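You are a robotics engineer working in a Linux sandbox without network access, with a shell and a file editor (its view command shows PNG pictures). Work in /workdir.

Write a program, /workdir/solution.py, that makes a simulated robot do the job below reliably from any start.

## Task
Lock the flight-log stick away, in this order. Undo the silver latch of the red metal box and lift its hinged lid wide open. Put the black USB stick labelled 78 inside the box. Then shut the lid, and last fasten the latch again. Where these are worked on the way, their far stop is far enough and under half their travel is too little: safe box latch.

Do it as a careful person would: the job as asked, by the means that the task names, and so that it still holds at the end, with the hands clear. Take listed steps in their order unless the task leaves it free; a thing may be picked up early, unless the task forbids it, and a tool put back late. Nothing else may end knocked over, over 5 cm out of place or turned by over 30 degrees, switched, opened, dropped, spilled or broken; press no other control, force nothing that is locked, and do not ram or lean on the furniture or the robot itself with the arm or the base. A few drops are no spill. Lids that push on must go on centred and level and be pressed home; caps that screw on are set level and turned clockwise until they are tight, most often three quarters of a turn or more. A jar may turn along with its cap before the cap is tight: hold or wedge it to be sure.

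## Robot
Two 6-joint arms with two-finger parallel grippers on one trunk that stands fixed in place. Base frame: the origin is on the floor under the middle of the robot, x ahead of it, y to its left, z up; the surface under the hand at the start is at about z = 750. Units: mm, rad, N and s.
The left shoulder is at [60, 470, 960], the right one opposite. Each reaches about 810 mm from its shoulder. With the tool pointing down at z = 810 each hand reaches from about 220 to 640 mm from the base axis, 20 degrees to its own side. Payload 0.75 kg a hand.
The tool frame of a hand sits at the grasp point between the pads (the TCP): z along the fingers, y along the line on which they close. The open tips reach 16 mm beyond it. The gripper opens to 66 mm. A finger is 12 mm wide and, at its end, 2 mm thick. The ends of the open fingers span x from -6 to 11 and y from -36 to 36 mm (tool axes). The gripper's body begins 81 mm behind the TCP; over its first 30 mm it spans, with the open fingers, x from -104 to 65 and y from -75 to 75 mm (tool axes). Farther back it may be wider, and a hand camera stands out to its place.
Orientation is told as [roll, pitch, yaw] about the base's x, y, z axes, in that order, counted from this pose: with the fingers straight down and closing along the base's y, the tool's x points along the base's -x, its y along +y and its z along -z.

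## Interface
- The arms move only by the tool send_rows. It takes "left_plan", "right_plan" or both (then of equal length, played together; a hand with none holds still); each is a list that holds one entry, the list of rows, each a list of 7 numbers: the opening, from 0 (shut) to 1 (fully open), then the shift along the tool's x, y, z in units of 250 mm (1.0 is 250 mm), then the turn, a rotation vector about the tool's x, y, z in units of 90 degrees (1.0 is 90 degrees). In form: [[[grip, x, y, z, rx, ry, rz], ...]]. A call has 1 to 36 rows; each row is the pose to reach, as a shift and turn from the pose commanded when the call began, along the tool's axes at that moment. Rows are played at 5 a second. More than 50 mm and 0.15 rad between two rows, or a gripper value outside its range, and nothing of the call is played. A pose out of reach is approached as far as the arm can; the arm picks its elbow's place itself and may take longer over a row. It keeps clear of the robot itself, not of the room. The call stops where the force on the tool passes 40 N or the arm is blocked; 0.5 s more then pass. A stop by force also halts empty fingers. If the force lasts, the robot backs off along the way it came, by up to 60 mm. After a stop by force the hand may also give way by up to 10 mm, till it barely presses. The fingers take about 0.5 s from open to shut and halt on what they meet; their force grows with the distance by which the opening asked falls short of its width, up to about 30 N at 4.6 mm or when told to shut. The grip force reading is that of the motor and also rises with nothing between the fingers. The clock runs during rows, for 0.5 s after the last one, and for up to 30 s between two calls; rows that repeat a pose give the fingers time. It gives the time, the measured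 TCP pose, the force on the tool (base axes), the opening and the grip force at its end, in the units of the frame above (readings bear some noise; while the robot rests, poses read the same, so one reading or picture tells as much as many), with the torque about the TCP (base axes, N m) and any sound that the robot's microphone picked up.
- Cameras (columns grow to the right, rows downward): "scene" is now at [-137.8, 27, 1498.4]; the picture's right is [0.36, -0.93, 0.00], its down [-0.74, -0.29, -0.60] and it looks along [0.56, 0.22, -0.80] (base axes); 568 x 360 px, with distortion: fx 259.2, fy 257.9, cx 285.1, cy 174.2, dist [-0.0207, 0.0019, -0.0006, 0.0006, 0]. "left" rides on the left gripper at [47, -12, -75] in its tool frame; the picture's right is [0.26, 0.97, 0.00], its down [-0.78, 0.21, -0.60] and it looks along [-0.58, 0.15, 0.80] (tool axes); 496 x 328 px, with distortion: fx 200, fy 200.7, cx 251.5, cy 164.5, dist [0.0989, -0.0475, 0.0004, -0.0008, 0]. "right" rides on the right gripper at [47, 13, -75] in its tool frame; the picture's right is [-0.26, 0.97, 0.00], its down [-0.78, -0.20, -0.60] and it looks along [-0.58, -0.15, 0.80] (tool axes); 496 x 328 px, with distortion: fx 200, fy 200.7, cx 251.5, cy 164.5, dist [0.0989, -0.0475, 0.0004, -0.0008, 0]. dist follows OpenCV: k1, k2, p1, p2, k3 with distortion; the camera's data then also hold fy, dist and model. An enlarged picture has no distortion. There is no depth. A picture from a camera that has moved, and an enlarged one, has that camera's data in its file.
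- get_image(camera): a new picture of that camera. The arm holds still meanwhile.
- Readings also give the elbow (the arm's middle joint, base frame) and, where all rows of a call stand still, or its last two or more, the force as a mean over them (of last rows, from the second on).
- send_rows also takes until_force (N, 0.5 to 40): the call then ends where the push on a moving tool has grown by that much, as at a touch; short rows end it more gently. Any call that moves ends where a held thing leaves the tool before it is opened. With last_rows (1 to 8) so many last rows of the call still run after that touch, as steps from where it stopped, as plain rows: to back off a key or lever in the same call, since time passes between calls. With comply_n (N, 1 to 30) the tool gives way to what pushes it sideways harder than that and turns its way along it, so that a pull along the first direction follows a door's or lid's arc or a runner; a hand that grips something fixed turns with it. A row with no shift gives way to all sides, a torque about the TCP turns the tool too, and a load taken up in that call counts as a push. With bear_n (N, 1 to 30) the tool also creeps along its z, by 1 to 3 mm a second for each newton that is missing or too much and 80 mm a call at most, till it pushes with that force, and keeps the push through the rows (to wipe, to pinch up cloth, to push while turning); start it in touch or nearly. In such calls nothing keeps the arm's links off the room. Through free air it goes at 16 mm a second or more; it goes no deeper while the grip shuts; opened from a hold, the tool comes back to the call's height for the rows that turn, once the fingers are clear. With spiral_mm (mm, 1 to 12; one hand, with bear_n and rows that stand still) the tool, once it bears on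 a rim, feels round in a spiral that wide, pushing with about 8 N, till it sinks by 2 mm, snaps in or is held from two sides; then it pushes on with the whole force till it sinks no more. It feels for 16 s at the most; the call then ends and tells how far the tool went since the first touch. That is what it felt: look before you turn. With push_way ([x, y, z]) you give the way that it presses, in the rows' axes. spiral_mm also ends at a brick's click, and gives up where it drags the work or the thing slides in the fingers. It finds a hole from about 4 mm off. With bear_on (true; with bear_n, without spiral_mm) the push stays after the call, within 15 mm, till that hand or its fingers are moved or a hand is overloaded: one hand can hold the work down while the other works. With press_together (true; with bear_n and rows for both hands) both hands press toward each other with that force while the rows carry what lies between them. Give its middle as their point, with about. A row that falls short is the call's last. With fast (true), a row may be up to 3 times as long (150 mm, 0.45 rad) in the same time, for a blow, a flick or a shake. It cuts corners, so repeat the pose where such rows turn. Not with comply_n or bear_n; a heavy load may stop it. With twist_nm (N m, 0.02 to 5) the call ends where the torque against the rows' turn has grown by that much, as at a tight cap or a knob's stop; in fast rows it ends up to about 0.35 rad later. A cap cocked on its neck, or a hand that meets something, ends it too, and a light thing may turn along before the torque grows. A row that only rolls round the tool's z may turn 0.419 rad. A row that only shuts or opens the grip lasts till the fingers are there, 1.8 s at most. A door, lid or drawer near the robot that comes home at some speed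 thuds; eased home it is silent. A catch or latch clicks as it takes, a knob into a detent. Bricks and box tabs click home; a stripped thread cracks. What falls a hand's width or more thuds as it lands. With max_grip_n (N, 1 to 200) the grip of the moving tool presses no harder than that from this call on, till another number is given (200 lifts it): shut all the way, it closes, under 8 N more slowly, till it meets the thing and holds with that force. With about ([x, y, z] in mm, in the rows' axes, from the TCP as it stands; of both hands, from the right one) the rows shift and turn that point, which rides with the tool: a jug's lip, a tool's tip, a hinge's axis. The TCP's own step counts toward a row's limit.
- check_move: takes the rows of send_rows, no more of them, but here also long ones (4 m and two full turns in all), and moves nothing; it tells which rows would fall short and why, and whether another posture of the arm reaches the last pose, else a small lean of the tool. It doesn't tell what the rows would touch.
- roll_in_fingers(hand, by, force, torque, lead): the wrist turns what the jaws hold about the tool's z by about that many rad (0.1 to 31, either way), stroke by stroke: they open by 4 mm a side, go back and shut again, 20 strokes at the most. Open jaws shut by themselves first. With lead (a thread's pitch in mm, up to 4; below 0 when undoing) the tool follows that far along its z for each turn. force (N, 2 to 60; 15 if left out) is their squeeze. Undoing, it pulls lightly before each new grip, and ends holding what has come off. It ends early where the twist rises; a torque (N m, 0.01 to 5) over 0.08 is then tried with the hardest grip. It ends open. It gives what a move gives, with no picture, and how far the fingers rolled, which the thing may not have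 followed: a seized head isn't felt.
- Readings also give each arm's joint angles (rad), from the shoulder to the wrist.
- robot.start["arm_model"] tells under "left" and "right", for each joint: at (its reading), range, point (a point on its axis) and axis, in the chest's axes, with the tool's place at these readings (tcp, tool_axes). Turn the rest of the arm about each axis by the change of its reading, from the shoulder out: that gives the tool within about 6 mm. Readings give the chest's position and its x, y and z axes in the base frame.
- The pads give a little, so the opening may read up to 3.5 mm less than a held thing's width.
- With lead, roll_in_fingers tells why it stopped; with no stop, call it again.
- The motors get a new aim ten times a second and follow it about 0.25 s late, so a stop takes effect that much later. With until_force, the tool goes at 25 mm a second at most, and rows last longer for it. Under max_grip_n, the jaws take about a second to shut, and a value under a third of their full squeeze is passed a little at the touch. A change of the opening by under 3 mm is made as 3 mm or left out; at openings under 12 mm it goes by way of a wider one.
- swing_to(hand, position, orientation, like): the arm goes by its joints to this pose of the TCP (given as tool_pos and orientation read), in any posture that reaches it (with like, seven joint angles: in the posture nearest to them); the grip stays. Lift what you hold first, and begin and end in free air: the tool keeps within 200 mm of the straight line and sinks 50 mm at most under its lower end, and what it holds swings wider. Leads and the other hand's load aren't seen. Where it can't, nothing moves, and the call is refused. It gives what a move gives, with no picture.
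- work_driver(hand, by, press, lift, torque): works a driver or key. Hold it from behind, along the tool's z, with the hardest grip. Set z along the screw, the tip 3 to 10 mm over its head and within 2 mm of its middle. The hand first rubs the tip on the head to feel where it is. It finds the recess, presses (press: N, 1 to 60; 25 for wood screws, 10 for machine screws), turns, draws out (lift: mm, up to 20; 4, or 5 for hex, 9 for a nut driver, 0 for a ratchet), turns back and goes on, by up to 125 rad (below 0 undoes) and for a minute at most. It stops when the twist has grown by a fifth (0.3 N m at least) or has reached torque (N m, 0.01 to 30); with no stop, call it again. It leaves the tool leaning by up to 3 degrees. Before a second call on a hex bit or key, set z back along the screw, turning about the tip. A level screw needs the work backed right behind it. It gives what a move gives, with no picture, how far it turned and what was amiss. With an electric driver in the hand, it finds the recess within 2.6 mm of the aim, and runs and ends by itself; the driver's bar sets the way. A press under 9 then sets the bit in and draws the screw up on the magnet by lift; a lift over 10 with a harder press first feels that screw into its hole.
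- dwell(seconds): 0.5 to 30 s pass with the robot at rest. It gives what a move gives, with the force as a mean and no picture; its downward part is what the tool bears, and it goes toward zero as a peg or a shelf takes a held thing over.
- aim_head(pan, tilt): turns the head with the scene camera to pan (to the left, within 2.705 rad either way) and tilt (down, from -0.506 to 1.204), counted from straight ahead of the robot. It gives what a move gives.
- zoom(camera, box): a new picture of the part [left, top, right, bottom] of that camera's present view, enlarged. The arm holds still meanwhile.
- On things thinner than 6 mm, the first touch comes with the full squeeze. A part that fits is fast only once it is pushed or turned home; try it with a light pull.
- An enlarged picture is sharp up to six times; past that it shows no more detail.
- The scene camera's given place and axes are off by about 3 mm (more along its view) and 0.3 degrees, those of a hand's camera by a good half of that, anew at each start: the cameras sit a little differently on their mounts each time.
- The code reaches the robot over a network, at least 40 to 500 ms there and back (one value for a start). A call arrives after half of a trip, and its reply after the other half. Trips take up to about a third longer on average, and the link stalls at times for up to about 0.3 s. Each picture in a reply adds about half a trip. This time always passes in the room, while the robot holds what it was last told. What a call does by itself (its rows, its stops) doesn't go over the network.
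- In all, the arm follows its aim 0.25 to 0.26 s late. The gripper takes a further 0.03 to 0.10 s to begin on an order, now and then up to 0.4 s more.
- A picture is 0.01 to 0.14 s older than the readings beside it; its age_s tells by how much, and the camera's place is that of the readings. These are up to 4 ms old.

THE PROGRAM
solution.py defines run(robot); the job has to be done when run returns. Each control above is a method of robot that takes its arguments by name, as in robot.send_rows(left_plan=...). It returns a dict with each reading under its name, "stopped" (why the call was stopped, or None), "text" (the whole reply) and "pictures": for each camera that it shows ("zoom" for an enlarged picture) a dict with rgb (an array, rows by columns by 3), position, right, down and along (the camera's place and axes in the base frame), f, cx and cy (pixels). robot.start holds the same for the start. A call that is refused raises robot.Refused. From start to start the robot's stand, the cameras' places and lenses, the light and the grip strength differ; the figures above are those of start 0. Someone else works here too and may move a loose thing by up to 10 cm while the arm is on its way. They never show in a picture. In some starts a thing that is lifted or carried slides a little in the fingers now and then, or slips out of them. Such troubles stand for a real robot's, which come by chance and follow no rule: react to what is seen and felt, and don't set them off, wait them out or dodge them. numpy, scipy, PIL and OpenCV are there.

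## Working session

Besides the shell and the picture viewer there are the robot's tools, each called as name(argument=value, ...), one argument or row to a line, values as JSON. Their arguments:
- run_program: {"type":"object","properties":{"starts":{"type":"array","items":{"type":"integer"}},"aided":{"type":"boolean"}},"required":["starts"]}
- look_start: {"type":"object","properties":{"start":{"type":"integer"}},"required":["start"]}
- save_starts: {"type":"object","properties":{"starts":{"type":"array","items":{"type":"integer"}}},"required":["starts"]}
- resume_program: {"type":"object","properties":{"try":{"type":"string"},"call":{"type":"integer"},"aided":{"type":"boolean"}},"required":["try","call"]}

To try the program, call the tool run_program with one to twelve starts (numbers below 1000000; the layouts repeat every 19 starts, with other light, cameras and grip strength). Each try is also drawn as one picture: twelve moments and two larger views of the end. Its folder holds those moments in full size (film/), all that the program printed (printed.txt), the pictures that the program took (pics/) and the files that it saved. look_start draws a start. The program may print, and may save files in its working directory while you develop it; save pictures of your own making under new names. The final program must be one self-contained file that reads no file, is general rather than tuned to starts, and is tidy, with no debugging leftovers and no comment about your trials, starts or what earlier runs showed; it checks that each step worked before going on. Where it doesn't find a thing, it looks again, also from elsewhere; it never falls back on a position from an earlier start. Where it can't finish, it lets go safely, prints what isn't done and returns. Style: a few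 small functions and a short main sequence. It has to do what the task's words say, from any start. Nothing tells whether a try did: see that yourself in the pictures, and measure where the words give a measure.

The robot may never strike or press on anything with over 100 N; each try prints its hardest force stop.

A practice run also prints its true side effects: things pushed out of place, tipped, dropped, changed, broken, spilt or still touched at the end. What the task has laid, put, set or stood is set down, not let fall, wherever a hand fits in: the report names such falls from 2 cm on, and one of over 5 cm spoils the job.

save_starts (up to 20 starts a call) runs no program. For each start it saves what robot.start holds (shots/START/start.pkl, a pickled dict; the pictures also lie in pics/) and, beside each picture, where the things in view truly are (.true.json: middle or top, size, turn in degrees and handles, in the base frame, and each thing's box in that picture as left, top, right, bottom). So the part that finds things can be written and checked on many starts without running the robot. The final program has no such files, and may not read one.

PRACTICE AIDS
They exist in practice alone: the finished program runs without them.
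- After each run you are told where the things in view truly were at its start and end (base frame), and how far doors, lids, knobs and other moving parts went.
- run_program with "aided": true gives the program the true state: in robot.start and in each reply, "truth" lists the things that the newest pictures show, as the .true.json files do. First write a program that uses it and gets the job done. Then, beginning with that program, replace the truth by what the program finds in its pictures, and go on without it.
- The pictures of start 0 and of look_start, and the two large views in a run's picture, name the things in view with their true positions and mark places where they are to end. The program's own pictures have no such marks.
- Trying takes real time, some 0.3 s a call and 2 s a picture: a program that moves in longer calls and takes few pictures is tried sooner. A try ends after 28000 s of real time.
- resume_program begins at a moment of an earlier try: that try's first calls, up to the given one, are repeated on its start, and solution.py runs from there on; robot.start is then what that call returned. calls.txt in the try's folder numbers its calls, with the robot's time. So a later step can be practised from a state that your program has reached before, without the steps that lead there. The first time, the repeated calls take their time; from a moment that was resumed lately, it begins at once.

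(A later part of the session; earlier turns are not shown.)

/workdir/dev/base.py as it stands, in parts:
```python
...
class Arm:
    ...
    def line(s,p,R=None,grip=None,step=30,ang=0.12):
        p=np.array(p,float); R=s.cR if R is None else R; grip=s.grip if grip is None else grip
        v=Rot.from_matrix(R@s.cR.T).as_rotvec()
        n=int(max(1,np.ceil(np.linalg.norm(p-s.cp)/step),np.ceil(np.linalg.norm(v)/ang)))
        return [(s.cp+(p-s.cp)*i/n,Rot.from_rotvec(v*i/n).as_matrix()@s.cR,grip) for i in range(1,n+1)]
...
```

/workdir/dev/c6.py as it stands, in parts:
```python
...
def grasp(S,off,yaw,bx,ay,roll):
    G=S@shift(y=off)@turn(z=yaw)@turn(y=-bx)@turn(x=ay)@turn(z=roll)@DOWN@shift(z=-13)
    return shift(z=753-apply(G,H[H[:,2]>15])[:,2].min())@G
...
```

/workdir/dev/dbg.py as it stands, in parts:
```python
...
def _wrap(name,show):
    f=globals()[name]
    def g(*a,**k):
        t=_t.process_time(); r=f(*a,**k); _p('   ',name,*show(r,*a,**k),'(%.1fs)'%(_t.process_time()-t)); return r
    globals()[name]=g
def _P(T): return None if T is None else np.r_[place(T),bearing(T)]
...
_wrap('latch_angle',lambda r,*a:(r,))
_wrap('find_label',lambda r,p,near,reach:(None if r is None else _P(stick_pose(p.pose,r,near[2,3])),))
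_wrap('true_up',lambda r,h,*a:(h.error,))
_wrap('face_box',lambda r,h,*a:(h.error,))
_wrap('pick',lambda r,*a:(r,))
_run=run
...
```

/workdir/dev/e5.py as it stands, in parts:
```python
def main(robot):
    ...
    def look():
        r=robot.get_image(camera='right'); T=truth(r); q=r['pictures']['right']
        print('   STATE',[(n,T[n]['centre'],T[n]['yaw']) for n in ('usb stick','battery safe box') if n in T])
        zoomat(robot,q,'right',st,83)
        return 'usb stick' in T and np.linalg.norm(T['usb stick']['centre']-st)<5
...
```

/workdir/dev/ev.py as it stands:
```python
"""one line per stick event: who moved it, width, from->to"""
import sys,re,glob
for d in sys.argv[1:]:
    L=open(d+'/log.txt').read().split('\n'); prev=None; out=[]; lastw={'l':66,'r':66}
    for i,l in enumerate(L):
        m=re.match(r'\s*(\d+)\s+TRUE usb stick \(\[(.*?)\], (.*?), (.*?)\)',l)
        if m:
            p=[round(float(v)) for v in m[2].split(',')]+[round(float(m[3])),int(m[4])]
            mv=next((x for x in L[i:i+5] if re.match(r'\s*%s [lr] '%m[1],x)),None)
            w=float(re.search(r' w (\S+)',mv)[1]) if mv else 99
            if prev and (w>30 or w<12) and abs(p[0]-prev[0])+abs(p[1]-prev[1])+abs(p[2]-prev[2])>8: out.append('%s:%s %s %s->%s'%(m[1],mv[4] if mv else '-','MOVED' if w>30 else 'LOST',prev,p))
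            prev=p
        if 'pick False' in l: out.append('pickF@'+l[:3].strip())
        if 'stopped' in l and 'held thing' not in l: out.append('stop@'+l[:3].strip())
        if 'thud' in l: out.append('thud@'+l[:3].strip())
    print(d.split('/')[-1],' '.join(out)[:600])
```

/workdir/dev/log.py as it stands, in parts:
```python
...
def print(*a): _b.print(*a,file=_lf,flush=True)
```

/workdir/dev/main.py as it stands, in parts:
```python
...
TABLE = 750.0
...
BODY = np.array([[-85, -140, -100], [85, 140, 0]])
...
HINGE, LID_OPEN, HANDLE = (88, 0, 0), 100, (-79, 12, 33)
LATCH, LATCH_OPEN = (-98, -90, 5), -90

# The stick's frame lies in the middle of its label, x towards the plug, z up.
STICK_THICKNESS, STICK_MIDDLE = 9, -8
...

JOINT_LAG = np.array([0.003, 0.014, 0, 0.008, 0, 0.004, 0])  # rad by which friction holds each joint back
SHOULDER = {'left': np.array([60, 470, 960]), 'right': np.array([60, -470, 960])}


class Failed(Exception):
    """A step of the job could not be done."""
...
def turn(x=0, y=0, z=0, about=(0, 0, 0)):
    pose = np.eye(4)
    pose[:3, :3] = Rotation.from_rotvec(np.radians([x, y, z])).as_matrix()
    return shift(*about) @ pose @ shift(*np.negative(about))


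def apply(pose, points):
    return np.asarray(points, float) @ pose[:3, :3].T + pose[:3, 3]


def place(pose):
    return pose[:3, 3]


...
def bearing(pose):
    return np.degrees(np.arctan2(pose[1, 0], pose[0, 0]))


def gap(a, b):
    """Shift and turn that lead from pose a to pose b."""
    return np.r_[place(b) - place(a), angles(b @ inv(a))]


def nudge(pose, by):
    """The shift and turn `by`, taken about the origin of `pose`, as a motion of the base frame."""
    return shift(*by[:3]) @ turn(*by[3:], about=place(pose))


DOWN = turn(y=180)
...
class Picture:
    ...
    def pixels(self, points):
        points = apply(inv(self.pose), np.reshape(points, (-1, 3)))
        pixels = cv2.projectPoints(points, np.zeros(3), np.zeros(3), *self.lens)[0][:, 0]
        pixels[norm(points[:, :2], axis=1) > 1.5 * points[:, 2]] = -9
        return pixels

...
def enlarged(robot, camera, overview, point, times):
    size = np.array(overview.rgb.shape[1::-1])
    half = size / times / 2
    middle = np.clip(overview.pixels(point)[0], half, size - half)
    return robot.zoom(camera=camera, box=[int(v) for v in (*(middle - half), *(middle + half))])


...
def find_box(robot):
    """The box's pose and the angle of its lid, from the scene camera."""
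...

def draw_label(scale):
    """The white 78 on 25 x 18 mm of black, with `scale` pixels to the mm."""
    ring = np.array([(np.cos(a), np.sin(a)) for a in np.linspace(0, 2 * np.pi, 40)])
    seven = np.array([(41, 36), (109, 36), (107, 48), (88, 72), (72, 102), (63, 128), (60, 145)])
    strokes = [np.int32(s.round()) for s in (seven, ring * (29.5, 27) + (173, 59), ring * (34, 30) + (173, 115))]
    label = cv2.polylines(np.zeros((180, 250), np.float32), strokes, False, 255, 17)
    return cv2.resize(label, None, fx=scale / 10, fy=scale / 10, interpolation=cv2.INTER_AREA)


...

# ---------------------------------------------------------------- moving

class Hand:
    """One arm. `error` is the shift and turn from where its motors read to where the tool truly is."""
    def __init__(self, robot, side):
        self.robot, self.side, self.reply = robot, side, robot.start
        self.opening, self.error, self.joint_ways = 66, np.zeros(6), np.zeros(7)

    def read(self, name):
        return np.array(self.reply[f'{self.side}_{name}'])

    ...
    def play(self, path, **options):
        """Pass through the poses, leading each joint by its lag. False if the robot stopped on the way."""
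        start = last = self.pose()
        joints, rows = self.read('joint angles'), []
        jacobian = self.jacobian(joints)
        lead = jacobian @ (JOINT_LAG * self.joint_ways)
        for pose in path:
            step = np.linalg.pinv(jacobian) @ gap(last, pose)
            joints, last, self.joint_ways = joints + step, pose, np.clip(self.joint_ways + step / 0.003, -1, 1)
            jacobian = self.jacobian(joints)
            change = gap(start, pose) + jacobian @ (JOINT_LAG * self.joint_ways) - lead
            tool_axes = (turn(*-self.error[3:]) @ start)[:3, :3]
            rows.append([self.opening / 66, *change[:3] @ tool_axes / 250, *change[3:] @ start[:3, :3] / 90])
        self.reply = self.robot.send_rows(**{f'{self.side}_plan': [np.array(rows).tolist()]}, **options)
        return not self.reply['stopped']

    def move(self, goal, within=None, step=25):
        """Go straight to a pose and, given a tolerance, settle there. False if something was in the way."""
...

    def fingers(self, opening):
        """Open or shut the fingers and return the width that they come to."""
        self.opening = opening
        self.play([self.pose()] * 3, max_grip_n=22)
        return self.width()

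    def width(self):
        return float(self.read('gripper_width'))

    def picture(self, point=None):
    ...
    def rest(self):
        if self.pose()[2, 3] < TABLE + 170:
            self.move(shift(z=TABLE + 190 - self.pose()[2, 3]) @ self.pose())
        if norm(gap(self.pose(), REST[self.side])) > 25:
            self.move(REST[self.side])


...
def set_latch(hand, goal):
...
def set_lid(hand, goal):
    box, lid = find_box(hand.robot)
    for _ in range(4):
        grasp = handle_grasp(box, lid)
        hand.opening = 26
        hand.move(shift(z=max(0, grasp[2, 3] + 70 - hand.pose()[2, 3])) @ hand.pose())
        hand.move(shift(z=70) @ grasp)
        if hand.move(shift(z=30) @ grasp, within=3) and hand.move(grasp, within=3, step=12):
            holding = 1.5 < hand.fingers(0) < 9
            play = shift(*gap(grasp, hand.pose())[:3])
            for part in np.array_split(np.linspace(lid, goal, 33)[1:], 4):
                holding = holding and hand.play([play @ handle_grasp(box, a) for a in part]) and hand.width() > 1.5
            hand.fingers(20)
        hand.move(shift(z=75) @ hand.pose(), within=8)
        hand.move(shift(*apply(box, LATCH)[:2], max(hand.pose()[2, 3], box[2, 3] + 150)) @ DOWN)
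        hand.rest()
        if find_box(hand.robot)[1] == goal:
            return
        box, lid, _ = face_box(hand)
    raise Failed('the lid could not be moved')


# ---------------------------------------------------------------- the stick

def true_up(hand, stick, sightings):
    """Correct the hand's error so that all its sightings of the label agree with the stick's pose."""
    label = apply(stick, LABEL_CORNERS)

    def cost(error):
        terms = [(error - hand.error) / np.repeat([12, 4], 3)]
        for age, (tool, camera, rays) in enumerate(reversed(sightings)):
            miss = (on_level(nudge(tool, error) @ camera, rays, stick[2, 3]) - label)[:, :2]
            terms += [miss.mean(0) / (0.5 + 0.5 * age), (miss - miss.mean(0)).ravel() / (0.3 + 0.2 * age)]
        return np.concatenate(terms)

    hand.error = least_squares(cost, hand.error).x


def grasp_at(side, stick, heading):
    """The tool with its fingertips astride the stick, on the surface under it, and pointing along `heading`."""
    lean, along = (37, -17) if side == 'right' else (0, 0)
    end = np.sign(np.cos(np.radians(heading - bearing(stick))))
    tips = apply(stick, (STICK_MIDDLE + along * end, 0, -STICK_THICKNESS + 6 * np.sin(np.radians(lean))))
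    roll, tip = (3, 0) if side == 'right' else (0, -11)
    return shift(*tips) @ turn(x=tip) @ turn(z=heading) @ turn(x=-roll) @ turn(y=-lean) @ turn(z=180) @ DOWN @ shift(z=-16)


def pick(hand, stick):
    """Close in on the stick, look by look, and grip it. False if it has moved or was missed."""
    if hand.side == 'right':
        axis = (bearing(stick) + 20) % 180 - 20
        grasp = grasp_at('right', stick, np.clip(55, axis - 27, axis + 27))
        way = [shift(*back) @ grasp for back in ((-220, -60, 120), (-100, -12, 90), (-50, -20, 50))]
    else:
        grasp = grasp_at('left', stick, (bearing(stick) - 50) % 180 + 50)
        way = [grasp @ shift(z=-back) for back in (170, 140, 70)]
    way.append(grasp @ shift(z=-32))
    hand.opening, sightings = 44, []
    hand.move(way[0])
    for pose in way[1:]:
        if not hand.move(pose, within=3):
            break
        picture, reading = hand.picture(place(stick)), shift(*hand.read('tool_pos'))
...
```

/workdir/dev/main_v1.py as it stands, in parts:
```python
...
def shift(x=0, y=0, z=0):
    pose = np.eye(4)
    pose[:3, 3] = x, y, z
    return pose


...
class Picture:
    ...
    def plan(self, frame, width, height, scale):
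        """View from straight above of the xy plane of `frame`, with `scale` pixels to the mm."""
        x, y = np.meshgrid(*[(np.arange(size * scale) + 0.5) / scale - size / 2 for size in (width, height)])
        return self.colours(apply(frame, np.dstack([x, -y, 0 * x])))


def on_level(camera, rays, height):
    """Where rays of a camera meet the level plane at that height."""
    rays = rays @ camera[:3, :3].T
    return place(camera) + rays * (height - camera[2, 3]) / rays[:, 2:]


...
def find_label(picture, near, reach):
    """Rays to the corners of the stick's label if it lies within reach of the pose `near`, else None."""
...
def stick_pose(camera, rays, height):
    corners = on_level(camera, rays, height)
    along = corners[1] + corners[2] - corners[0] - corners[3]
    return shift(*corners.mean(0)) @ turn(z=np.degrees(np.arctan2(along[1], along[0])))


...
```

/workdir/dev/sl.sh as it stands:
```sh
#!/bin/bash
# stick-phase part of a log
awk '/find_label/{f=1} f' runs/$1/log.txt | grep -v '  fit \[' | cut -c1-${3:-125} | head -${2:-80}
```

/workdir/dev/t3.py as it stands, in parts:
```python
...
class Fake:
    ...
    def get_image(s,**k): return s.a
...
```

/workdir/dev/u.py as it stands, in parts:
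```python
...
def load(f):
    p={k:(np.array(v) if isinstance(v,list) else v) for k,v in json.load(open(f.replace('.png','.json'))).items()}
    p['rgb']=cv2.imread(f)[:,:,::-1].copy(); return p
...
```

View /tmp/m.png

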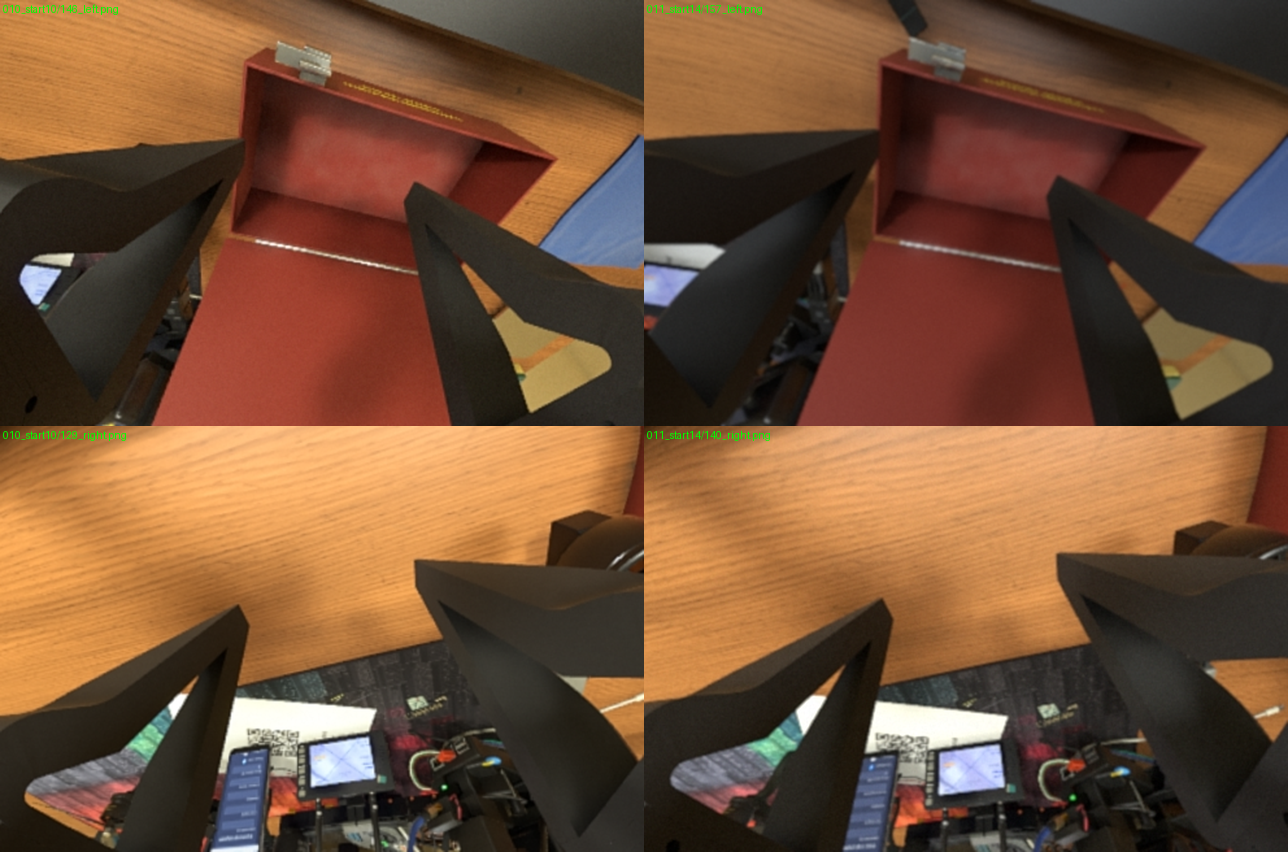

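```bash
cd /workdir; for r in 011_start11 011_start15 010_start9; do echo == $r; n=$(grep -n 'TRUE safe box lid' runs/$r/log.txt | tail -1 | cut -d: -f1); m=$(grep -n 'find_box.*lid 0.0' runs/$r/log.txt | awk -F: -v n=150 '$1>n{print $1; exit}'); sed -n "$((m-14)),$((m-5))p" runs/$r/log.txt | cut -c1-170; done; python3 - <<'E'
import pickle
log=pickle.load(open('runs/011_start11/log.pkl','rb')); print(log[126][2]['text'][:900])
E
```

```text
== 011_start11
124       TRUE safe box lid 27
124       TRUE usb stick ([309.0, 225.0, 758.0], 0.0, 90)
124       TRUE battery safe box ([306.0, 225.0, 802.0], -90.0, 0)
124 l 149.9 n8 [269. 234. 955.] e [2.1 1.3 2.6] 0.7 F [17 -8 -4] w 3.4 
125       TRUE safe box lid 2
125       TRUE battery safe box ([305.0, 225.0, 802.0], -90.0, 0)
125 l 152.1 n8 [238. 234. 886.] e [1.  0.7 1.3] 0.6 F [5 4 6] w 3.2 
126       TRUE safe box lid 0
126 l 153.5 n3 [236. 232. 886.] e [-2.4 -2.2 -0.1] 0.5 F [2 1 4] w 20.3  heard: thud
127 l 154.8 n4 [237. 229. 962.] e [ 1.3 -2.9  1. ] 0.3 F [  2  -1 -10] w 20.3 
== 011_start15
126 l 156.0 n8 [ 319.  183. 1003.] e [ 1.1 -0.9 -0.3] 0.5 F [ 15 -13  -2] w 5.6 
127       TRUE safe box lid 26
127       TRUE usb stick ([312.0, 176.0, 758.0], 0.0, 90)
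127       TRUE battery safe box ([308.0, 172.0, 802.0], -90.0, 0)
127 l 158.2 n8 [264. 185. 957.] e [2.  1.3 2.3] 0.5 F [ 13 -12  -2] w 5.6 
128       TRUE safe box lid 0
128       TRUE usb stick ([312.0, 177.0, 758.0], 0.0, 90)
128 l 160.4 n8 [234. 185. 888.] e [1.4 1.5 1.4] 0.3 F [ 3 -2  5] w 5.6  heard: thud
129 l 162.5 n3 [234. 186. 888.] e [ 0.2  0.5 -0.5] 0.3 F [-3  2 -3] w 19.6 
130 l 163.9 n4 [232. 183. 964.] e [-1.6 -3.   0.7] 0.6 F [ 3  0 -9] w 19.6 
== 010_start9
119 l 175.5 n8 [ 324.  237. 1003.] e [-1.1 -0.8 -2.3] 0.4 F [15 -8 -1] w 5.7 
120       TRUE safe box lid 26
120       TRUE usb stick ([313.0, 223.0, 758.0], -1.0, 90)
120       TRUE battery safe box ([309.0, 221.0, 802.0], -90.0, 0)
120 l 178.1 n8 [271. 238. 958.] e [1.6 0.5 1.6] 0.9 F [15 -7 -4] w 5.5 
121       TRUE safe box lid 1
121 l 180.5 n8 [240. 237. 890.] e [ 0.6 -0.6  1.5] 0.1 F [4 0 5] w 5.5 
122       TRUE safe box lid 0
122 l 181.9 n3 [238. 238. 887.] e [-2.4  0.2 -2.7] 0.3 F [ 4 -1  5] w 19.6 
123 l 183.5 n4 [239. 236. 967.] e [ 1.3 -2.   4.3] 0.6 F [ 1  0 -8] w 19.6 
t: 153.5
left_tool_pos: [237.8, 228.2, 891.5]
left_orientation: [-0.054, -0.476, -1.541]
left_wrist_force: [2.0, 0.7, 3.8]
left_mean force: [2.92, 0.43, 4.82]
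left_moment: [0.07, -0.13, -0.02]
left_gripper_width: 20.3
left_grasp_force: 0.1
left_joint angles: [0.679, -0.155, 0.0, 2.442, 0.651, 0.682, -1.354]
left_elbow: [69.9, 462.1, 1266.1]
right_tool_pos: [272.1, -442.9, 1120.4]
right_orientation: [0.007, -0.047, 0.007]
right_wrist_force: [1.8, 0.3, 0.2]
right_mean force: [1.5, 0.32, 0.33]
right_moment: [0.01, -0.01, -0.01]
right_gripper_width: 35.5
right_grasp_force: 0.1
right_joint angles: [0.126, -0.489, 0.0, 1.833, 0.002, 1.749, 0.117]
right_elbow: [-26.8, -481.0, 1252.9]
left joints allow a turn about the tool's z of: [1.571, -4.363]
chest position: [-0.0, -0.1, 960.1]
chest axes: [[1.0, 0.0, 0.0], [0.0, 1.0, 0.0], [0.0, 0.0, 1.0]]
head pan, tilt: [0.098, 0.899]
heard: thud
```

```bash
cd /workdir; python3 - <<'E'
import pickle,sys; sys.path.insert(0,'dev')
from main_v1 import *
ims=[]
for run,near in (('013_start0',shift(594,-149,762)),('011_start17',shift(548,-149,762))):
  log=pickle.load(open('runs/%s/log.pkl'%run,'rb')); n=0
  for i,(name,kw,r) in enumerate(log):
    if name=='zoom' and kw['camera']=='right' and n<3:
        p=Picture(r); rays=find_label(p,near,60)
        if rays is None: continue
        st=stick_pose(p.pose,rays,762)
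        # rescale by label size
        c=on_level(p.pose,rays,762); print(i,norm(c[1]-c[0]),norm(c[2]-c[1]))
        im=(255*(p.plan(st,100,44,4)/255)**0.6).astype(np.uint8)[:,:,::-1].copy()
        for x in range(-50,51,10): cv2.line(im,(200+4*x,0),(200+4*x,8 if x else 16),(0,255,0))
        ims.append(im); n+=1
cv2.imwrite('/tmp/m.png',np.vstack([np.hstack(ims[:3]),np.hstack(ims[3:6])]))
E
```

```text
13 19.26248211106535 13.221216966613179
17 19.622225624923914 13.509717671191737
20 19.64852328301514 13.652122485641309
58 20.719229534570566 14.59066879389092
61 21.101796328675103 14.855411862881873
64 21.40643339589691 15.073641054705243
```

View /tmp/m.png

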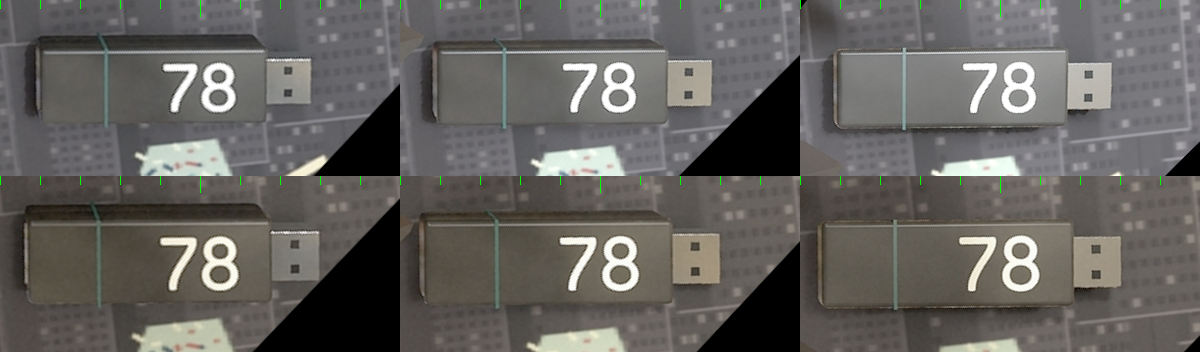

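```bash
cd /workdir; python3 - <<'E'
s=open('dev/main_v1.py').read()

a=s.index("# The stick's frame lies"); b=s.index("JOINT_LAG =")
s=s[:a]+'''# The stick in its own frame: origin in the middle of the top of its body, x towards the plug, z up.
STICK_THICKNESS = 9
LABEL = np.array([[2, -7, 0], [22, -7, 0], [22, 7, 0], [2, 7, 0]])

'''+s[b:]
s=s.replace("""SHOULDER = {'left': np.array([60, 470, 960]), 'right': np.array([60, -470, 960])}
""","""RIGHT_SHOULDER = np.array([60, -470, 960])
OPENING = 56  # of the fingers as they go for the stick
""")

a=s.index("def draw_label"); b=s.index("# ---------------------------------------------------------------- moving")
s=s[:a]+'''def labelled_face():
    """The white 78 on black at 10 pixels to the mm, and the place of its middle along the stick."""
    ring = np.array([(np.cos(a), np.sin(a)) for a in np.linspace(0, 2 * np.pi, 40)])
    seven = np.array([(41, 36), (109, 36), (107, 48), (88, 72), (72, 102), (63, 128), (60, 145)])
    strokes = [np.int32(s.round()) for s in (seven, ring * (29.5, 27) + (173, 59), ring * (34, 30) + (173, 115))]
    return cv2.polylines(np.zeros((180, 250), np.float32), strokes, False, 255, 17), 12


def blank_face():
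    """The same for a stick that lies label down: a dark bar on a light ground."""
    return np.pad(np.zeros((220, 600), np.float32), 80, constant_values=255), 0


def find_face(picture, near, reach, face):
    """Rays to the corners of the label's place if that face of the stick shows within reach of the pose `near`."""
    drawing, middle = face()
    coarse, fine = (cv2.resize(drawing, None, fx=f, fy=f, interpolation=cv2.INTER_AREA) for f in (0.1, 0.4))
    size, coarse = np.array(coarse.shape[::-1]), cv2.GaussianBlur(coarse, (0, 0), 0.8)
    plan = cv2.pyrDown(picture.plan(near, 2 * reach, 2 * reach, 2)[..., 0])
    grain = np.float32(np.indices(plan.shape).sum(0) % 2 * 12)  # keeps faint patterns from matching
    matches = []
    for angle in range(-180, 180, 10) if face is labelled_face else range(-90, 90, 10):
        turned = cv2.warpAffine(plan, cv2.getRotationMatrix2D((reach - 0.5, reach - 0.5), -angle, 1), plan.shape)
        _, score, _, corner = cv2.minMaxLoc(cv2.matchTemplate(turned + grain, coarse, cv2.TM_CCOEFF_NORMED))
        matches.append((score, angle, *(corner + size / 2 - reach) * (1, -1)))
    score, angle, x, y = max(matches)
    frame = near @ turn(z=angle) @ shift(x, y)
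    try:
        likeness, warp = cv2.findTransformECC(
            cv2.GaussianBlur(fine, (0, 0), 1.5), picture.plan(frame, *size + 10, 4)[..., 0],
            np.float32([[1, 0, 20], [0, 1, 20]]), cv2.MOTION_AFFINE if face is labelled_face else cv2.MOTION_EUCLIDEAN,
            (3, 60, 1e-5), None, 5)
    except cv2.error:
        return None
    if score < 0.7 or likeness < 0.8:
        return None
    corners = ((LABEL[:, :2] - (middle, 0)) * (4, -4) + 2 * size - 0.5) @ warp[:, :2].T + warp[:, 2] - 2 * size - 19.5
    return picture.rays(picture.pixels(apply(frame, np.c_[corners / (4, -4), np.zeros(4)])))


def stick_pose(camera, rays, height):
    corners = on_level(camera, rays, height)
    along = corners[1] + corners[2] - corners[0] - corners[3]
    return shift(*corners.mean(0)) @ turn(z=np.degrees(np.arctan2(along[1], along[0]))) @ shift(*-LABEL.mean(0))


'''+s[b:]

s=s.replace('''        self.robot, self.side, self.reply = robot, side, robot.start
''','''        self.robot, self.side, Hand.reply = robot, side, robot.start
''').replace("        self.reply = self.robot.send_rows(","        Hand.reply = self.robot.send_rows(")
s=s.replace('''    def fingers(self, opening):
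        """Open or shut the fingers and return the width that they come to."""
        self.opening = opening
        self.play([self.pose()] * 3, max_grip_n=22)
        return self.width()

    def width(self):
        return float(self.read('gripper_width'))
''','''    def bear_down(self, force, path=()):
        """Feel down for what lies under the fingers, then pass through the poses while pressing on it."""
        return self.play([self.pose()] * 5 + list(path), bear_n=force, push_way=(-self.pose()[2, :3]).tolist())

    def fingers(self, opening, force=22):
        """Open or shut the fingers and return the width that they come to."""
        self.opening = opening
        self.play([self.pose()] * 3, max_grip_n=force)
        return self.width()

    def width(self):
        return float(self.read('gripper_width'))

    def has_stick(self):
        return self.opening == 0 and 7.5 < self.width() < 26
''')
s=s.replace('''            for part in np.array_split(np.linspace(lid, goal, 33)[1:], 4):
''','''            eased = (1 - np.cos(np.linspace(0, np.pi, 49)[1:])) / 2
            end = goal if goal else -2.5  # in shutting, the lid is pressed lightly home
            for part in np.array_split(lid + (end - lid) * eased, 4):
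''')

a=s.index("# ---------------------------------------------------------------- the stick")
s=s[:a]+'''# ---------------------------------------------------------------- the stick

# Blocks, each given by two corners, that hold the hand (tool axes) and what stands in its way.
HAND = [((-7, -32, -5), (11, 32, 16)), ((-13, -46, -35), (15, 46, -5)), ((-20, -62, -81), (20, 62, -35)),  # fingers
        ((-30, -75, -110), (30, 75, -81)), ((-104, -22, -135), (-30, 22, -86)),  # rails, motor
        ((35, -28, -98), (65, 28, -66)), ((-35, -35, -240), (35, 35, -110))]  # camera, wrist
HAND_POINTS = np.vstack([list(itertools.product(*np.linspace(low, high, 5).T)) for low, high in HAND])
ROBOT_BASE = [((-500, -700, 790), (181, 700, 818))]
DRONE = shift(270, -270, -100) @ turn(z=-45)
SURROUNDINGS = [  # frames as seen from the box, with their blocks
    (shift(), [((-87, -142, -100), (87, 142, 0)), ((-110, -120, -20), (-85, -80, 23)),  # box, latch
               ((83, -142, 0), (120, 142, 175)), ((40, -236, -45), (290, -195, 5)),  # lid, arm of the drone
               ((298, -560, -100), (380, -385, -17)), ((330, -560, -17), (350, -400, 80))]),  # receiver, aerials
    (DRONE, [((0, 0, 50), (74, 90, 95)), ((27, -15, 58), (42, 0, 72)),  # computer, plug
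             ((25, -10, 95), (74, 90, 190)), ((33, -42, 122), (70, 0, 160)),  # body, transmitter
             ((-230, -164, 50), (-163, -97, 135)), ((-204, -138, 135), (-189, -123, 161))]),  # motor, shaft
    (DRONE @ shift(52, -49, 134) @ turn(x=35), [((-15, -7, -5), (7, 7, 205)), ((-43, -28, 205), (13, 28, 262))])]  # aerial
HANDOVER = shift(282, -178, TABLE + 70) @ turn(z=127)  # the stick's pose where both hands reach it


def tool_at(tips, yaw, lean):
    """The tool with its fingertips at that place; a positive lean raises the side with the camera."""
    return shift(*tips) @ turn(z=yaw) @ turn(y=lean) @ DOWN @ shift(z=-16)


def clearance(points, blocks):
    low, high = np.array(blocks).transpose(1, 0, 2)
    beyond = np.maximum(low - points[:, None], points[:, None] - high)
    return (norm(beyond.clip(0), axis=2) + beyond.max(2).clip(None, 0)).min()


def ways_to(stick):
    """Poses astride the stick's near end, and poses with one fingertip over it, from which to draw it out."""
    for end, skew, lean in itertools.product((1, -1), range(-84, 85, 12), (38, 26)):
        yaw = (bearing(stick) + skew + 90 * end + 270) % 360 - 180
        if not -170 < yaw < 100:
            continue
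        if abs(skew) < 40:
            tips = apply(stick, (end * (0.2 * abs(skew) - 13), 0, 4 - STICK_THICKNESS))
            yield tool_at(tips, yaw, lean), True, 0.1 * abs(skew) + 0.3 * (38 - lean)
        for along, finger in itertools.product((-20, 0, 20), (-1, 1)):
            yield tool_at(apply(stick, (along, 0, 7)), yaw, lean) @ shift(y=finger * (OPENING / 2 + 1)), False, 14


def plan_fetch(stick, desk, tried):
    """The right hand's best way to the stick, unlike those that were tried: the pose and whether it is a grasp."""
    def merit(way):
        pose, _, cost = way
        wrist = apply(pose, (0, 0, -200)) - RIGHT_SHOULDER
        if np.degrees(np.arctan2(wrist[1], wrist[0])) - bearing(pose @ DOWN) > 170:
            return -np.inf  # beyond the range of the last joint
        points = np.vstack([apply(pose @ shift(z=-back), HAND_POINTS) for back in (0, 40, 115)])
        room = min(16, clearance(points, ROBOT_BASE),
                   *(clearance(apply(inv(desk @ frame), points), blocks) for frame, blocks in SURROUNDINGS))
        return room - cost - 0.3 * max(0, norm(wrist) - 555) - 6 * sum(norm(gap(pose, old)) < 20 for old in tried)

    return max(ways_to(stick), key=merit)[:2]


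def true_up(hand, stick, sightings):
    """Correct the hand's error so that all its sightings of the label agree with the stick's pose."""
    label = apply(stick, LABEL)

    def cost(error):
        terms = [(error - hand.error) / np.repeat([12, 4], 3)]
        for age, (tool, camera, rays) in enumerate(reversed(sightings)):
            miss = (on_level(nudge(tool, error) @ camera, rays, stick[2, 3]) - label)[:, :2]
            terms += [miss.mean(0) / (0.5 + 0.5 * age), (miss - miss.mean(0)).ravel() / (0.3 + 0.2 * age)]
        return np.concatenate(terms)

    hand.error = least_squares(cost, hand.error).x


def close_in(hand, pose, stick, face):
    """Near the pose along the tool's axis, look by look. False if blocked or if the stick is not where it was."""
    hand.opening, sightings = OPENING, []
    for back in (115, 70, 42):
        if not hand.move(pose @ shift(z=-back), within=3):
            return False
        picture, reading = hand.picture(place(stick)), shift(*hand.read('tool_pos'))
        rays = find_face(picture, stick, 75, face)
        if rays is None or norm(gap(stick, stick_pose(picture.pose, rays, stick[2, 3]))) > 8 + back / 4:
            return False
        sightings.append((reading, inv(nudge(reading, hand.error)) @ picture.pose, rays))
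        true_up(hand, stick, sightings)
    return True


def fetch(right, stick, face, desk, tried):
    """Grip the stick or, where there is no room for that, draw it out. True if the hand has it."""
    pose, is_grasp = plan_fetch(stick, desk, tried)
    tried.append(pose)
    gate = shift(*apply(desk, (-20, -470, 50)) - place(pose)) @ pose
    right.opening = OPENING
    right.move(gate)
    if close_in(right, pose, stick, face) and right.move(pose @ shift(z=-12), within=2, step=10) and right.move(pose, step=6):
        if is_grasp:
            right.bear_down(2)
            right.fingers(0, force=14)
            if right.has_stick():
                return True
            right.fingers(OPENING)
        else:
            backwards = -pose[:2, 2] / norm(pose[:2, 2])
            right.bear_down(5, [shift(*backwards * way) @ right.pose() for way in range(5, 60, 5)])
    if norm(gap(right.pose(), pose)[:3]) < 100:
        right.move(pose @ shift(z=-115))
    right.move(gate)
    return False


def carry(hand, way):
    """Take the stick through the poses. False if something was in the way or the stick was lost."""
    return all(hand.has_stick() and hand.move(pose, within=4, step=20) for pose in way) and hand.has_stick()


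def let_go(hand):
    """Lay down the stick if the hand has it, then open the fingers and draw back."""
    for _ in range(3):
        if hand.has_stick():
            hand.move(shift(z=min(0, TABLE + 25 - hand.pose()[2, 3])) @ hand.pose(), step=10)
            hand.bear_down(2)
    hand.fingers(36)
    hand.move(shift(z=8) @ hand.pose() @ shift(z=-35), step=15)


def hand_over(right, left, stick, face):
    """Pass the stick, which the right hand has just gripped, to the left. True if the left has it."""
    yaw = bearing(HANDOVER) - 180
    give, take = tool_at(apply(HANDOVER, (-13, 0, -5)), yaw, 38), tool_at(apply(HANDOVER, (18, 0, -10)), yaw, -34)
    plug_ahead = right.pose()[:3, 2] @ stick[:3, 0] > 0
    lifted, error_at_box = shift(z=6) @ right.pose() @ shift(z=-36), left.error
    if carry(right, [lifted, shift(60, -90, -10) @ give, give]):
        close_in(left, take, HANDOVER @ turn(z=0 if plug_ahead else 180), labelled_face)
        if right.has_stick() and left.move(take, within=2, step=10):
            left.fingers(0, force=14)
        if left.has_stick():
            right.fingers(40)
            right.move(right.pose() @ shift(z=-50))
        else:
            left.opening = OPENING
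            left.move(take @ shift(z=-115))
    left.error = error_at_box
    if right.has_stick():
        let_go(right)
    right.move(shift(30, -90, 50) @ right.pose())
    return left.has_stick()


def put_in(left, box):
    """Lay the stick on the middle of the box's floor."""
    floor = tool_at(apply(box, (-6, 0, -94)), bearing(box) - 90, 0)
    above = shift(z=145) @ floor
    if carry(left, [shift(*left.pose()[:2, 3] - above[:2, 3] + (-10, 30)) @ above, above, shift(z=40) @ floor]):
        left.move(floor, step=5)
        left.opening = 36
    let_go(left)


def find_stick(left, right, desk, last):
    """The stick's pose and upper face, looked for from where it was last outwards, by one camera after the other."""
    spots = [shift(x, y, TABLE + 2 + STICK_THICKNESS) for x in (560, 230) for y in (-130, 170, -430, 470)]
    if last is not None:
        spots = [shift(*place(last)[:2], spots[0][2, 3]), *sorted(spots, key=lambda spot: norm(gap(spot, last)[:3]))]
    for hand, stand in ((None, None), (right, tool_at((270, -150, TABLE + 150), 0, 30)),
                        (left, tool_at(apply(desk, (-90, -70, 130)), 0, 0)),
                        (right, tool_at(apply(desk, (110, -370, 20)), -115, 38))):
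        left.rest()
        right.rest()
        if hand:
            hand.opening = 66
            hand.move(shift(-100, 0, 20) @ stand)
            hand.move(stand)
        overview = None if hand else Picture(left.robot.get_image(camera='scene'))
        for spot in spots:
            if hand and norm(gap(stand, spot)[:3]) > 330:
                continue
            picture = hand.picture(place(spot)) if hand else Picture(enlarged(left.robot, 'scene', overview, place(spot), 4.5))
            for face in (labelled_face, blank_face)[:1 if last is None else 2]:
                rays = find_face(picture, spot, 260, face)
                if rays is not None:
                    return stick_pose(picture.pose, rays, spot[2, 3]), face
        if hand:
            hand.move(shift(-100, 0, 20) @ stand)
    raise Failed('the stick was not found')


def stow_stick(left, right, desk):
    """The right hand fetches the stick and passes it to the left, which can reach the floor of the box."""
    stick, tried = None, []
    for _ in range(14):
        stick, face = find_stick(left, right, desk, stick)
        box, _ = find_box(left.robot)
        if (abs(apply(inv(box), place(stick))[:2]) < BODY[1, :2]).all():
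            return
        left.rest()
        if fetch(right, stick, face, desk, tried):
            passed, stick = hand_over(right, left, stick, face), HANDOVER
            if passed:
                put_in(left, box)
                stick = box
    raise Failed('the stick could not be put into the box')


def run(robot):
    left, right = Hand(robot, 'left'), Hand(robot, 'right')
    right.rest()
    desk = shift(*place(find_box(robot)[0]))
    set_latch(left, LATCH_OPEN)
    set_lid(left, LID_OPEN)
    stow_stick(left, right, desk)
    set_lid(left, 0)
    set_latch(left, 0)
    left.rest()
'''
open('dev/main.py','w').write(s)
d=open('dev/dbg.py').read()
d=d.replace("_wrap('find_label',lambda r,p,near,reach:(None if r is None else _P(stick_pose(p.pose,r,near[2,3])),))","_wrap('find_face',lambda r,p,near,reach,face:(face.__name__[:3],None if r is None else _P(stick_pose(p.pose,r,near[2,3])),))")
d=d.replace("_wrap('pick',lambda r,*a:(r,))","""for _n in ('fetch','close_in','hand_over','carry'): _wrap(_n,lambda r,*a:(r,))
_wrap('plan_fetch',lambda r,*a:('grasp' if r[1] else 'drag',apply(r[0],(0,0,16)),'yaw %.0f lean %.0f'%(bearing(r[0]@DOWN),np.degrees(np.arccos(-r[0][2,2])))))""")
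open('dev/dbg.py','w').write(d)
E
sed -i 's/find_label/find_face/' dev/sl.sh; sed -i "s/'pick False'/'fetch False'/" dev/ev.py
cat > dev/t4.py <<'E'
import sys,time; sys.path.insert(0,'/workdir/dev')
from main import *
D={'L0':shift(370,170,850),'L1':shift(320,220,850),'L2':shift(320,170,850)}
def room(pose,desk):
    points = np.vstack([apply(pose @ shift(z=-back), HAND_POINTS) for back in (0, 40, 115)])
    return min(99, clearance(points, ROBOT_BASE),*(clearance(apply(inv(desk @ frame), points), blocks) for frame, blocks in SURROUNDINGS))
def show(st,desk):
    p,g=plan_fetch(st,desk,[]); return '%s%4d/%2d:%3d'%('dg'[g],bearing(p@DOWN)+180,round(np.degrees(np.arccos(-p[2,2]))),room(p,desk))
if __name__=='__main__':
    desk=D['L2']; t=time.time()
    for d,a in (((0,0),86),((39,63),87),((50,50),87),((59,23),101),((-52,70),78)): print(d,[show(shift(*(place(k)[:2]+(224,-331)+d),762)@turn(z=a),k) for k in D.values()])
    print(time.time()-t)
    for x in (190,210,240,300,360):
        for y in (0,-100,-250): print(x,y,' | '.join(show(shift(x,y,759)@turn(z=a),desk) for a in (0,45,90,135)))
E
python3 dev/t4.py
```

```text
(0, 0) ['g  74/38: 18', 'g  74/38: 18', 'g  74/38: 18']
(39, 63) ['g  51/38: -8', 'g  63/38: -6', 'g  63/38: -6']
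(50, 50) ['g  51/38:-11', 'g  51/38:-11', 'g  51/38:-11']
(59, 23) ['d  41/38: -4', 'd  52/38: -6', 'g  77/38:-18']
(-52, 70) ['g  65/38: 24', 'g  65/38: 24', 'g  65/38: 24']
17.115018129348755
190 0 g 144/38:-11 | d  93/38: -8 | g  90/38:-13 | g 147/38:-10
190 -100 g 168/26:  5 | g 213/38: -8 | d 186/38:  6 | g 171/26:  6
190 -250 g 180/38: 13 | g 189/38: 12 | d 174/38:  8 | g 171/38: 12
210 0 d 144/26:  1 | g  81/38:-13 | g  90/38:-13 | g 135/26: -3
210 -100 g 144/38:  8 | d 105/38: 12 | d 174/26: 16 | g 147/38:  7
210 -250 g 156/38: 22 | g 213/38: 15 | d 138/38: 18 | g 147/38: 15
240 0 d 132/26: -2 | d  81/38:  0 | g  90/38: -6 | g  99/38:-11
240 -100 d  72/26: 23 | d  68/26: 19 | g 126/38: 18 | g 123/38: 17
240 -250 g 156/38: 25 | g 213/38: 21 | g 126/38: 18 | g 135/38: 35
300 0 d  83/38: -6 | d  81/38: -7 | d  78/38:-10 | d  87/38:-11
300 -100 d  60/38: 18 | g  81/38: 26 | g  90/38: 26 | g  99/38: 12
300 -250 g 144/38: 40 | g 213/38: 16 | g  90/38: 44 | g 135/38: 73
360 0 g 144/38:-23 | g  81/38:-25 | g 102/38:-25 | g 135/38:-24
360 -100 d  72/38: 10 | g  69/38:  6 | g  90/38: 11 | d  87/38: 16
360 -250 g 156/38: 29 | g  45/38: 22 | g  90/38: 99 | g 135/38: 69
```

```bash
cd /workdir; python3 - <<'E'
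s=open('dev/main.py').read()
s=s.replace("""        return room - cost - 0.3 * max(0, norm(wrist) - 555) - 6 * sum(norm(gap(pose, old)) < 20 for old in tried)
""","""        cost += 2 * max(0, 6 - room) + 0.3 * max(0, norm(wrist) - 555)
        return room - cost - 12 * sum(norm(gap(pose, old)) < 20 for old in tried)
""")
s=s.replace("""    if carry(left, [shift(*left.pose()[:2, 3] - above[:2, 3] + (-10, 30)) @ above, above, shift(z=40) @ floor]):
""","""    way = [shift(-15, 30, 0) @ shift(*(place(HANDOVER) - place(above))[:2]) @ above, shift(-45, -160) @ above, above]
    if carry(left, [*way, shift(z=40) @ floor]):
""")
open('dev/main.py','w').write(s)
E
python3 dev/t4.py | head -5; cat dev/main.py dev/dbg.py > solution.py
```

```text
(0, 0) ['g  74/38: 18', 'g  74/38: 18', 'g  74/38: 18']
(39, 63) ['g  63/38: -6', 'g  63/38: -6', 'g  63/38: -6']
(50, 50) ['d  51/38: -4', 'd  51/38: -4', 'd  51/38: -4']
(59, 23) ['d  41/38: -4', 'd  52/38: -6', 'd  52/38: -6']
(-52, 70) ['g  65/38: 24', 'g  65/38: 24', 'g  65/38: 24']
```

run_program(
  starts=[17],
  aided=true,
)

```text
start 17: the program crashed; ended at 834 s after 595 calls; force stops 0; side effects: none; picture: runs/014_start17/film.png
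truly, at the start (base frame, mm): safe box latch middle [227.0, 80.0, 861.0], turned to 0.0 degrees (shut 0.0, open 90.0); safe box lid middle [318.0, 170.0, 853.0], turned to -0.0 degrees (shut 0.0, open 100.0); usb stick middle [544.0, -155.0, 758.0], turned -4.0 degrees; battery safe box middle [309.0, 170.0, 802.0], turned -90.0 degrees; propeller nut middle [359.0, -53.0, 907.0], turned -90.0 degrees; aisle side heavy motor middle [359.0, -53.0, 860.0], turned to -0.0 degrees (shut 0.0, open 360.0); aisle side propeller middle [551.0, -540.0, 870.0], turned -90.0 degrees; aisle side small motor middle [557.0, -556.0, 857.0], turned to 0.0 degrees (shut 0.0, open 360.0); yellow parts tray middle [495.0, 180.0, 759.0], turned -90.0 degrees; blue parts tray middle [495.0, 320.0, 759.0], turned -90.0 degrees
truly, at the end (base frame, mm): safe box latch middle [218.0, 76.0, 861.0], turned to 90.0 degrees (shut 0.0, open 90.0); safe box lid middle [425.0, 167.0, 938.0], turned to 100.0 degrees (shut 0.0, open 100.0); usb stick middle [277.0, -176.0, 755.0], turned 19.0 degrees; battery safe box top [318.0, 170.0, 753.0], turned -91.0 degrees; propeller nut middle [359.0, -53.0, 907.0], turned -90.0 degrees; aisle side heavy motor middle [359.0, -53.0, 860.0], turned to -0.0 degrees (shut 0.0, open 360.0); video receiver middle [638.0, -278.0, 793.0], turned -89.0 degrees; phone middle [630.0, -426.0, 828.0], turned -93.0 degrees; marker sheet middle [617.0, -387.0, 753.0], its own corners [[577.0, -210.0, 753.0], [463.0, -484.0, 753.0], [657.0, -565.0, 753.0], [771.0, -290.0, 754.0]], 100% lying open; inner whip aerial middle [662.0, -319.0, 875.0], turned to -0.0 degrees (shut 0.0, open 75.0); aisle side propeller middle [551.0, -540.0, 870.0], turned -90.0 degrees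; outer whip aerial middle [661.0, -242.0, 877.0], turned to -0.0 degrees (shut 0.0, open 75.0); microfibre cloth middle [303.0, 598.0, 753.0], its own corners [[189.0, 694.0, 753.0], [204.0, 490.0, 753.0], [410.0, 505.0, 753.0], [394.0, 709.0, 754.0]], 100% lying open; battery safe box middle [308.0, 170.0, 802.0], turned -91.0 degrees; inner heavy motor middle [735.0, -386.0, 864.0], turned to -0.0 degrees (shut 0.0, open 360.0); desk mat middle [683.0, -478.0, 751.0], turned -88.0 degrees
truly, parts that move: safe box latch turns from 0 (shut) to 90 (open) degrees: 0 at the start, 0 to 90 on the way, 90 at the end; safe box lid turns from 0 (shut) to 100 (open) degrees: -0 at the start, -0 to 100 on the way, 100 at the end; aisle side heavy motor turns from 0 (shut) to 360 (open) degrees: -0 at the start, -0 to -0 on the way, -0 at the end; aisle side small motor turns from 0 (shut) to 360 (open) degrees: 0 at the start, 0 to 0 on the way, 0 at the end; outer heavy motor turns from 0 (shut) to 360 (open) degrees: -0 at the start, -0 to -0 on the way, -0 at the end; inner whip aerial turns from 0 (shut) to 75 (open) degrees: -0 at the start, -0 to -0 on the way, -0 at the end; outer whip aerial turns from 0 (shut) to 75 (open) degrees: -0 at the start, -0 to -0 on the way, -0 at the end; inner heavy motor turns from 0 (shut) to 360 (open) degrees: -0 at the start, -0 to -0 on the way, -0 at the end
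Traceback (most recent call last):
  File "solution.py", line 679, in run
    try: (globals().get('_main') or _run)(robot)
         ~~~~~~~~~~~~~~~~~~~~~~~~~~~~~~~~^^^^^^^
  File "solution.py", line 629, in run
    stow_stick(left, right, desk)
    ~~~~~~~~~~^^^^^^^^^^^^^^^^^^^
  File "solution.py", line 620, in stow_stick
    raise Failed('the stick could not be put into the box')
<run_path>.Failed: the stick could not be put into the box
```

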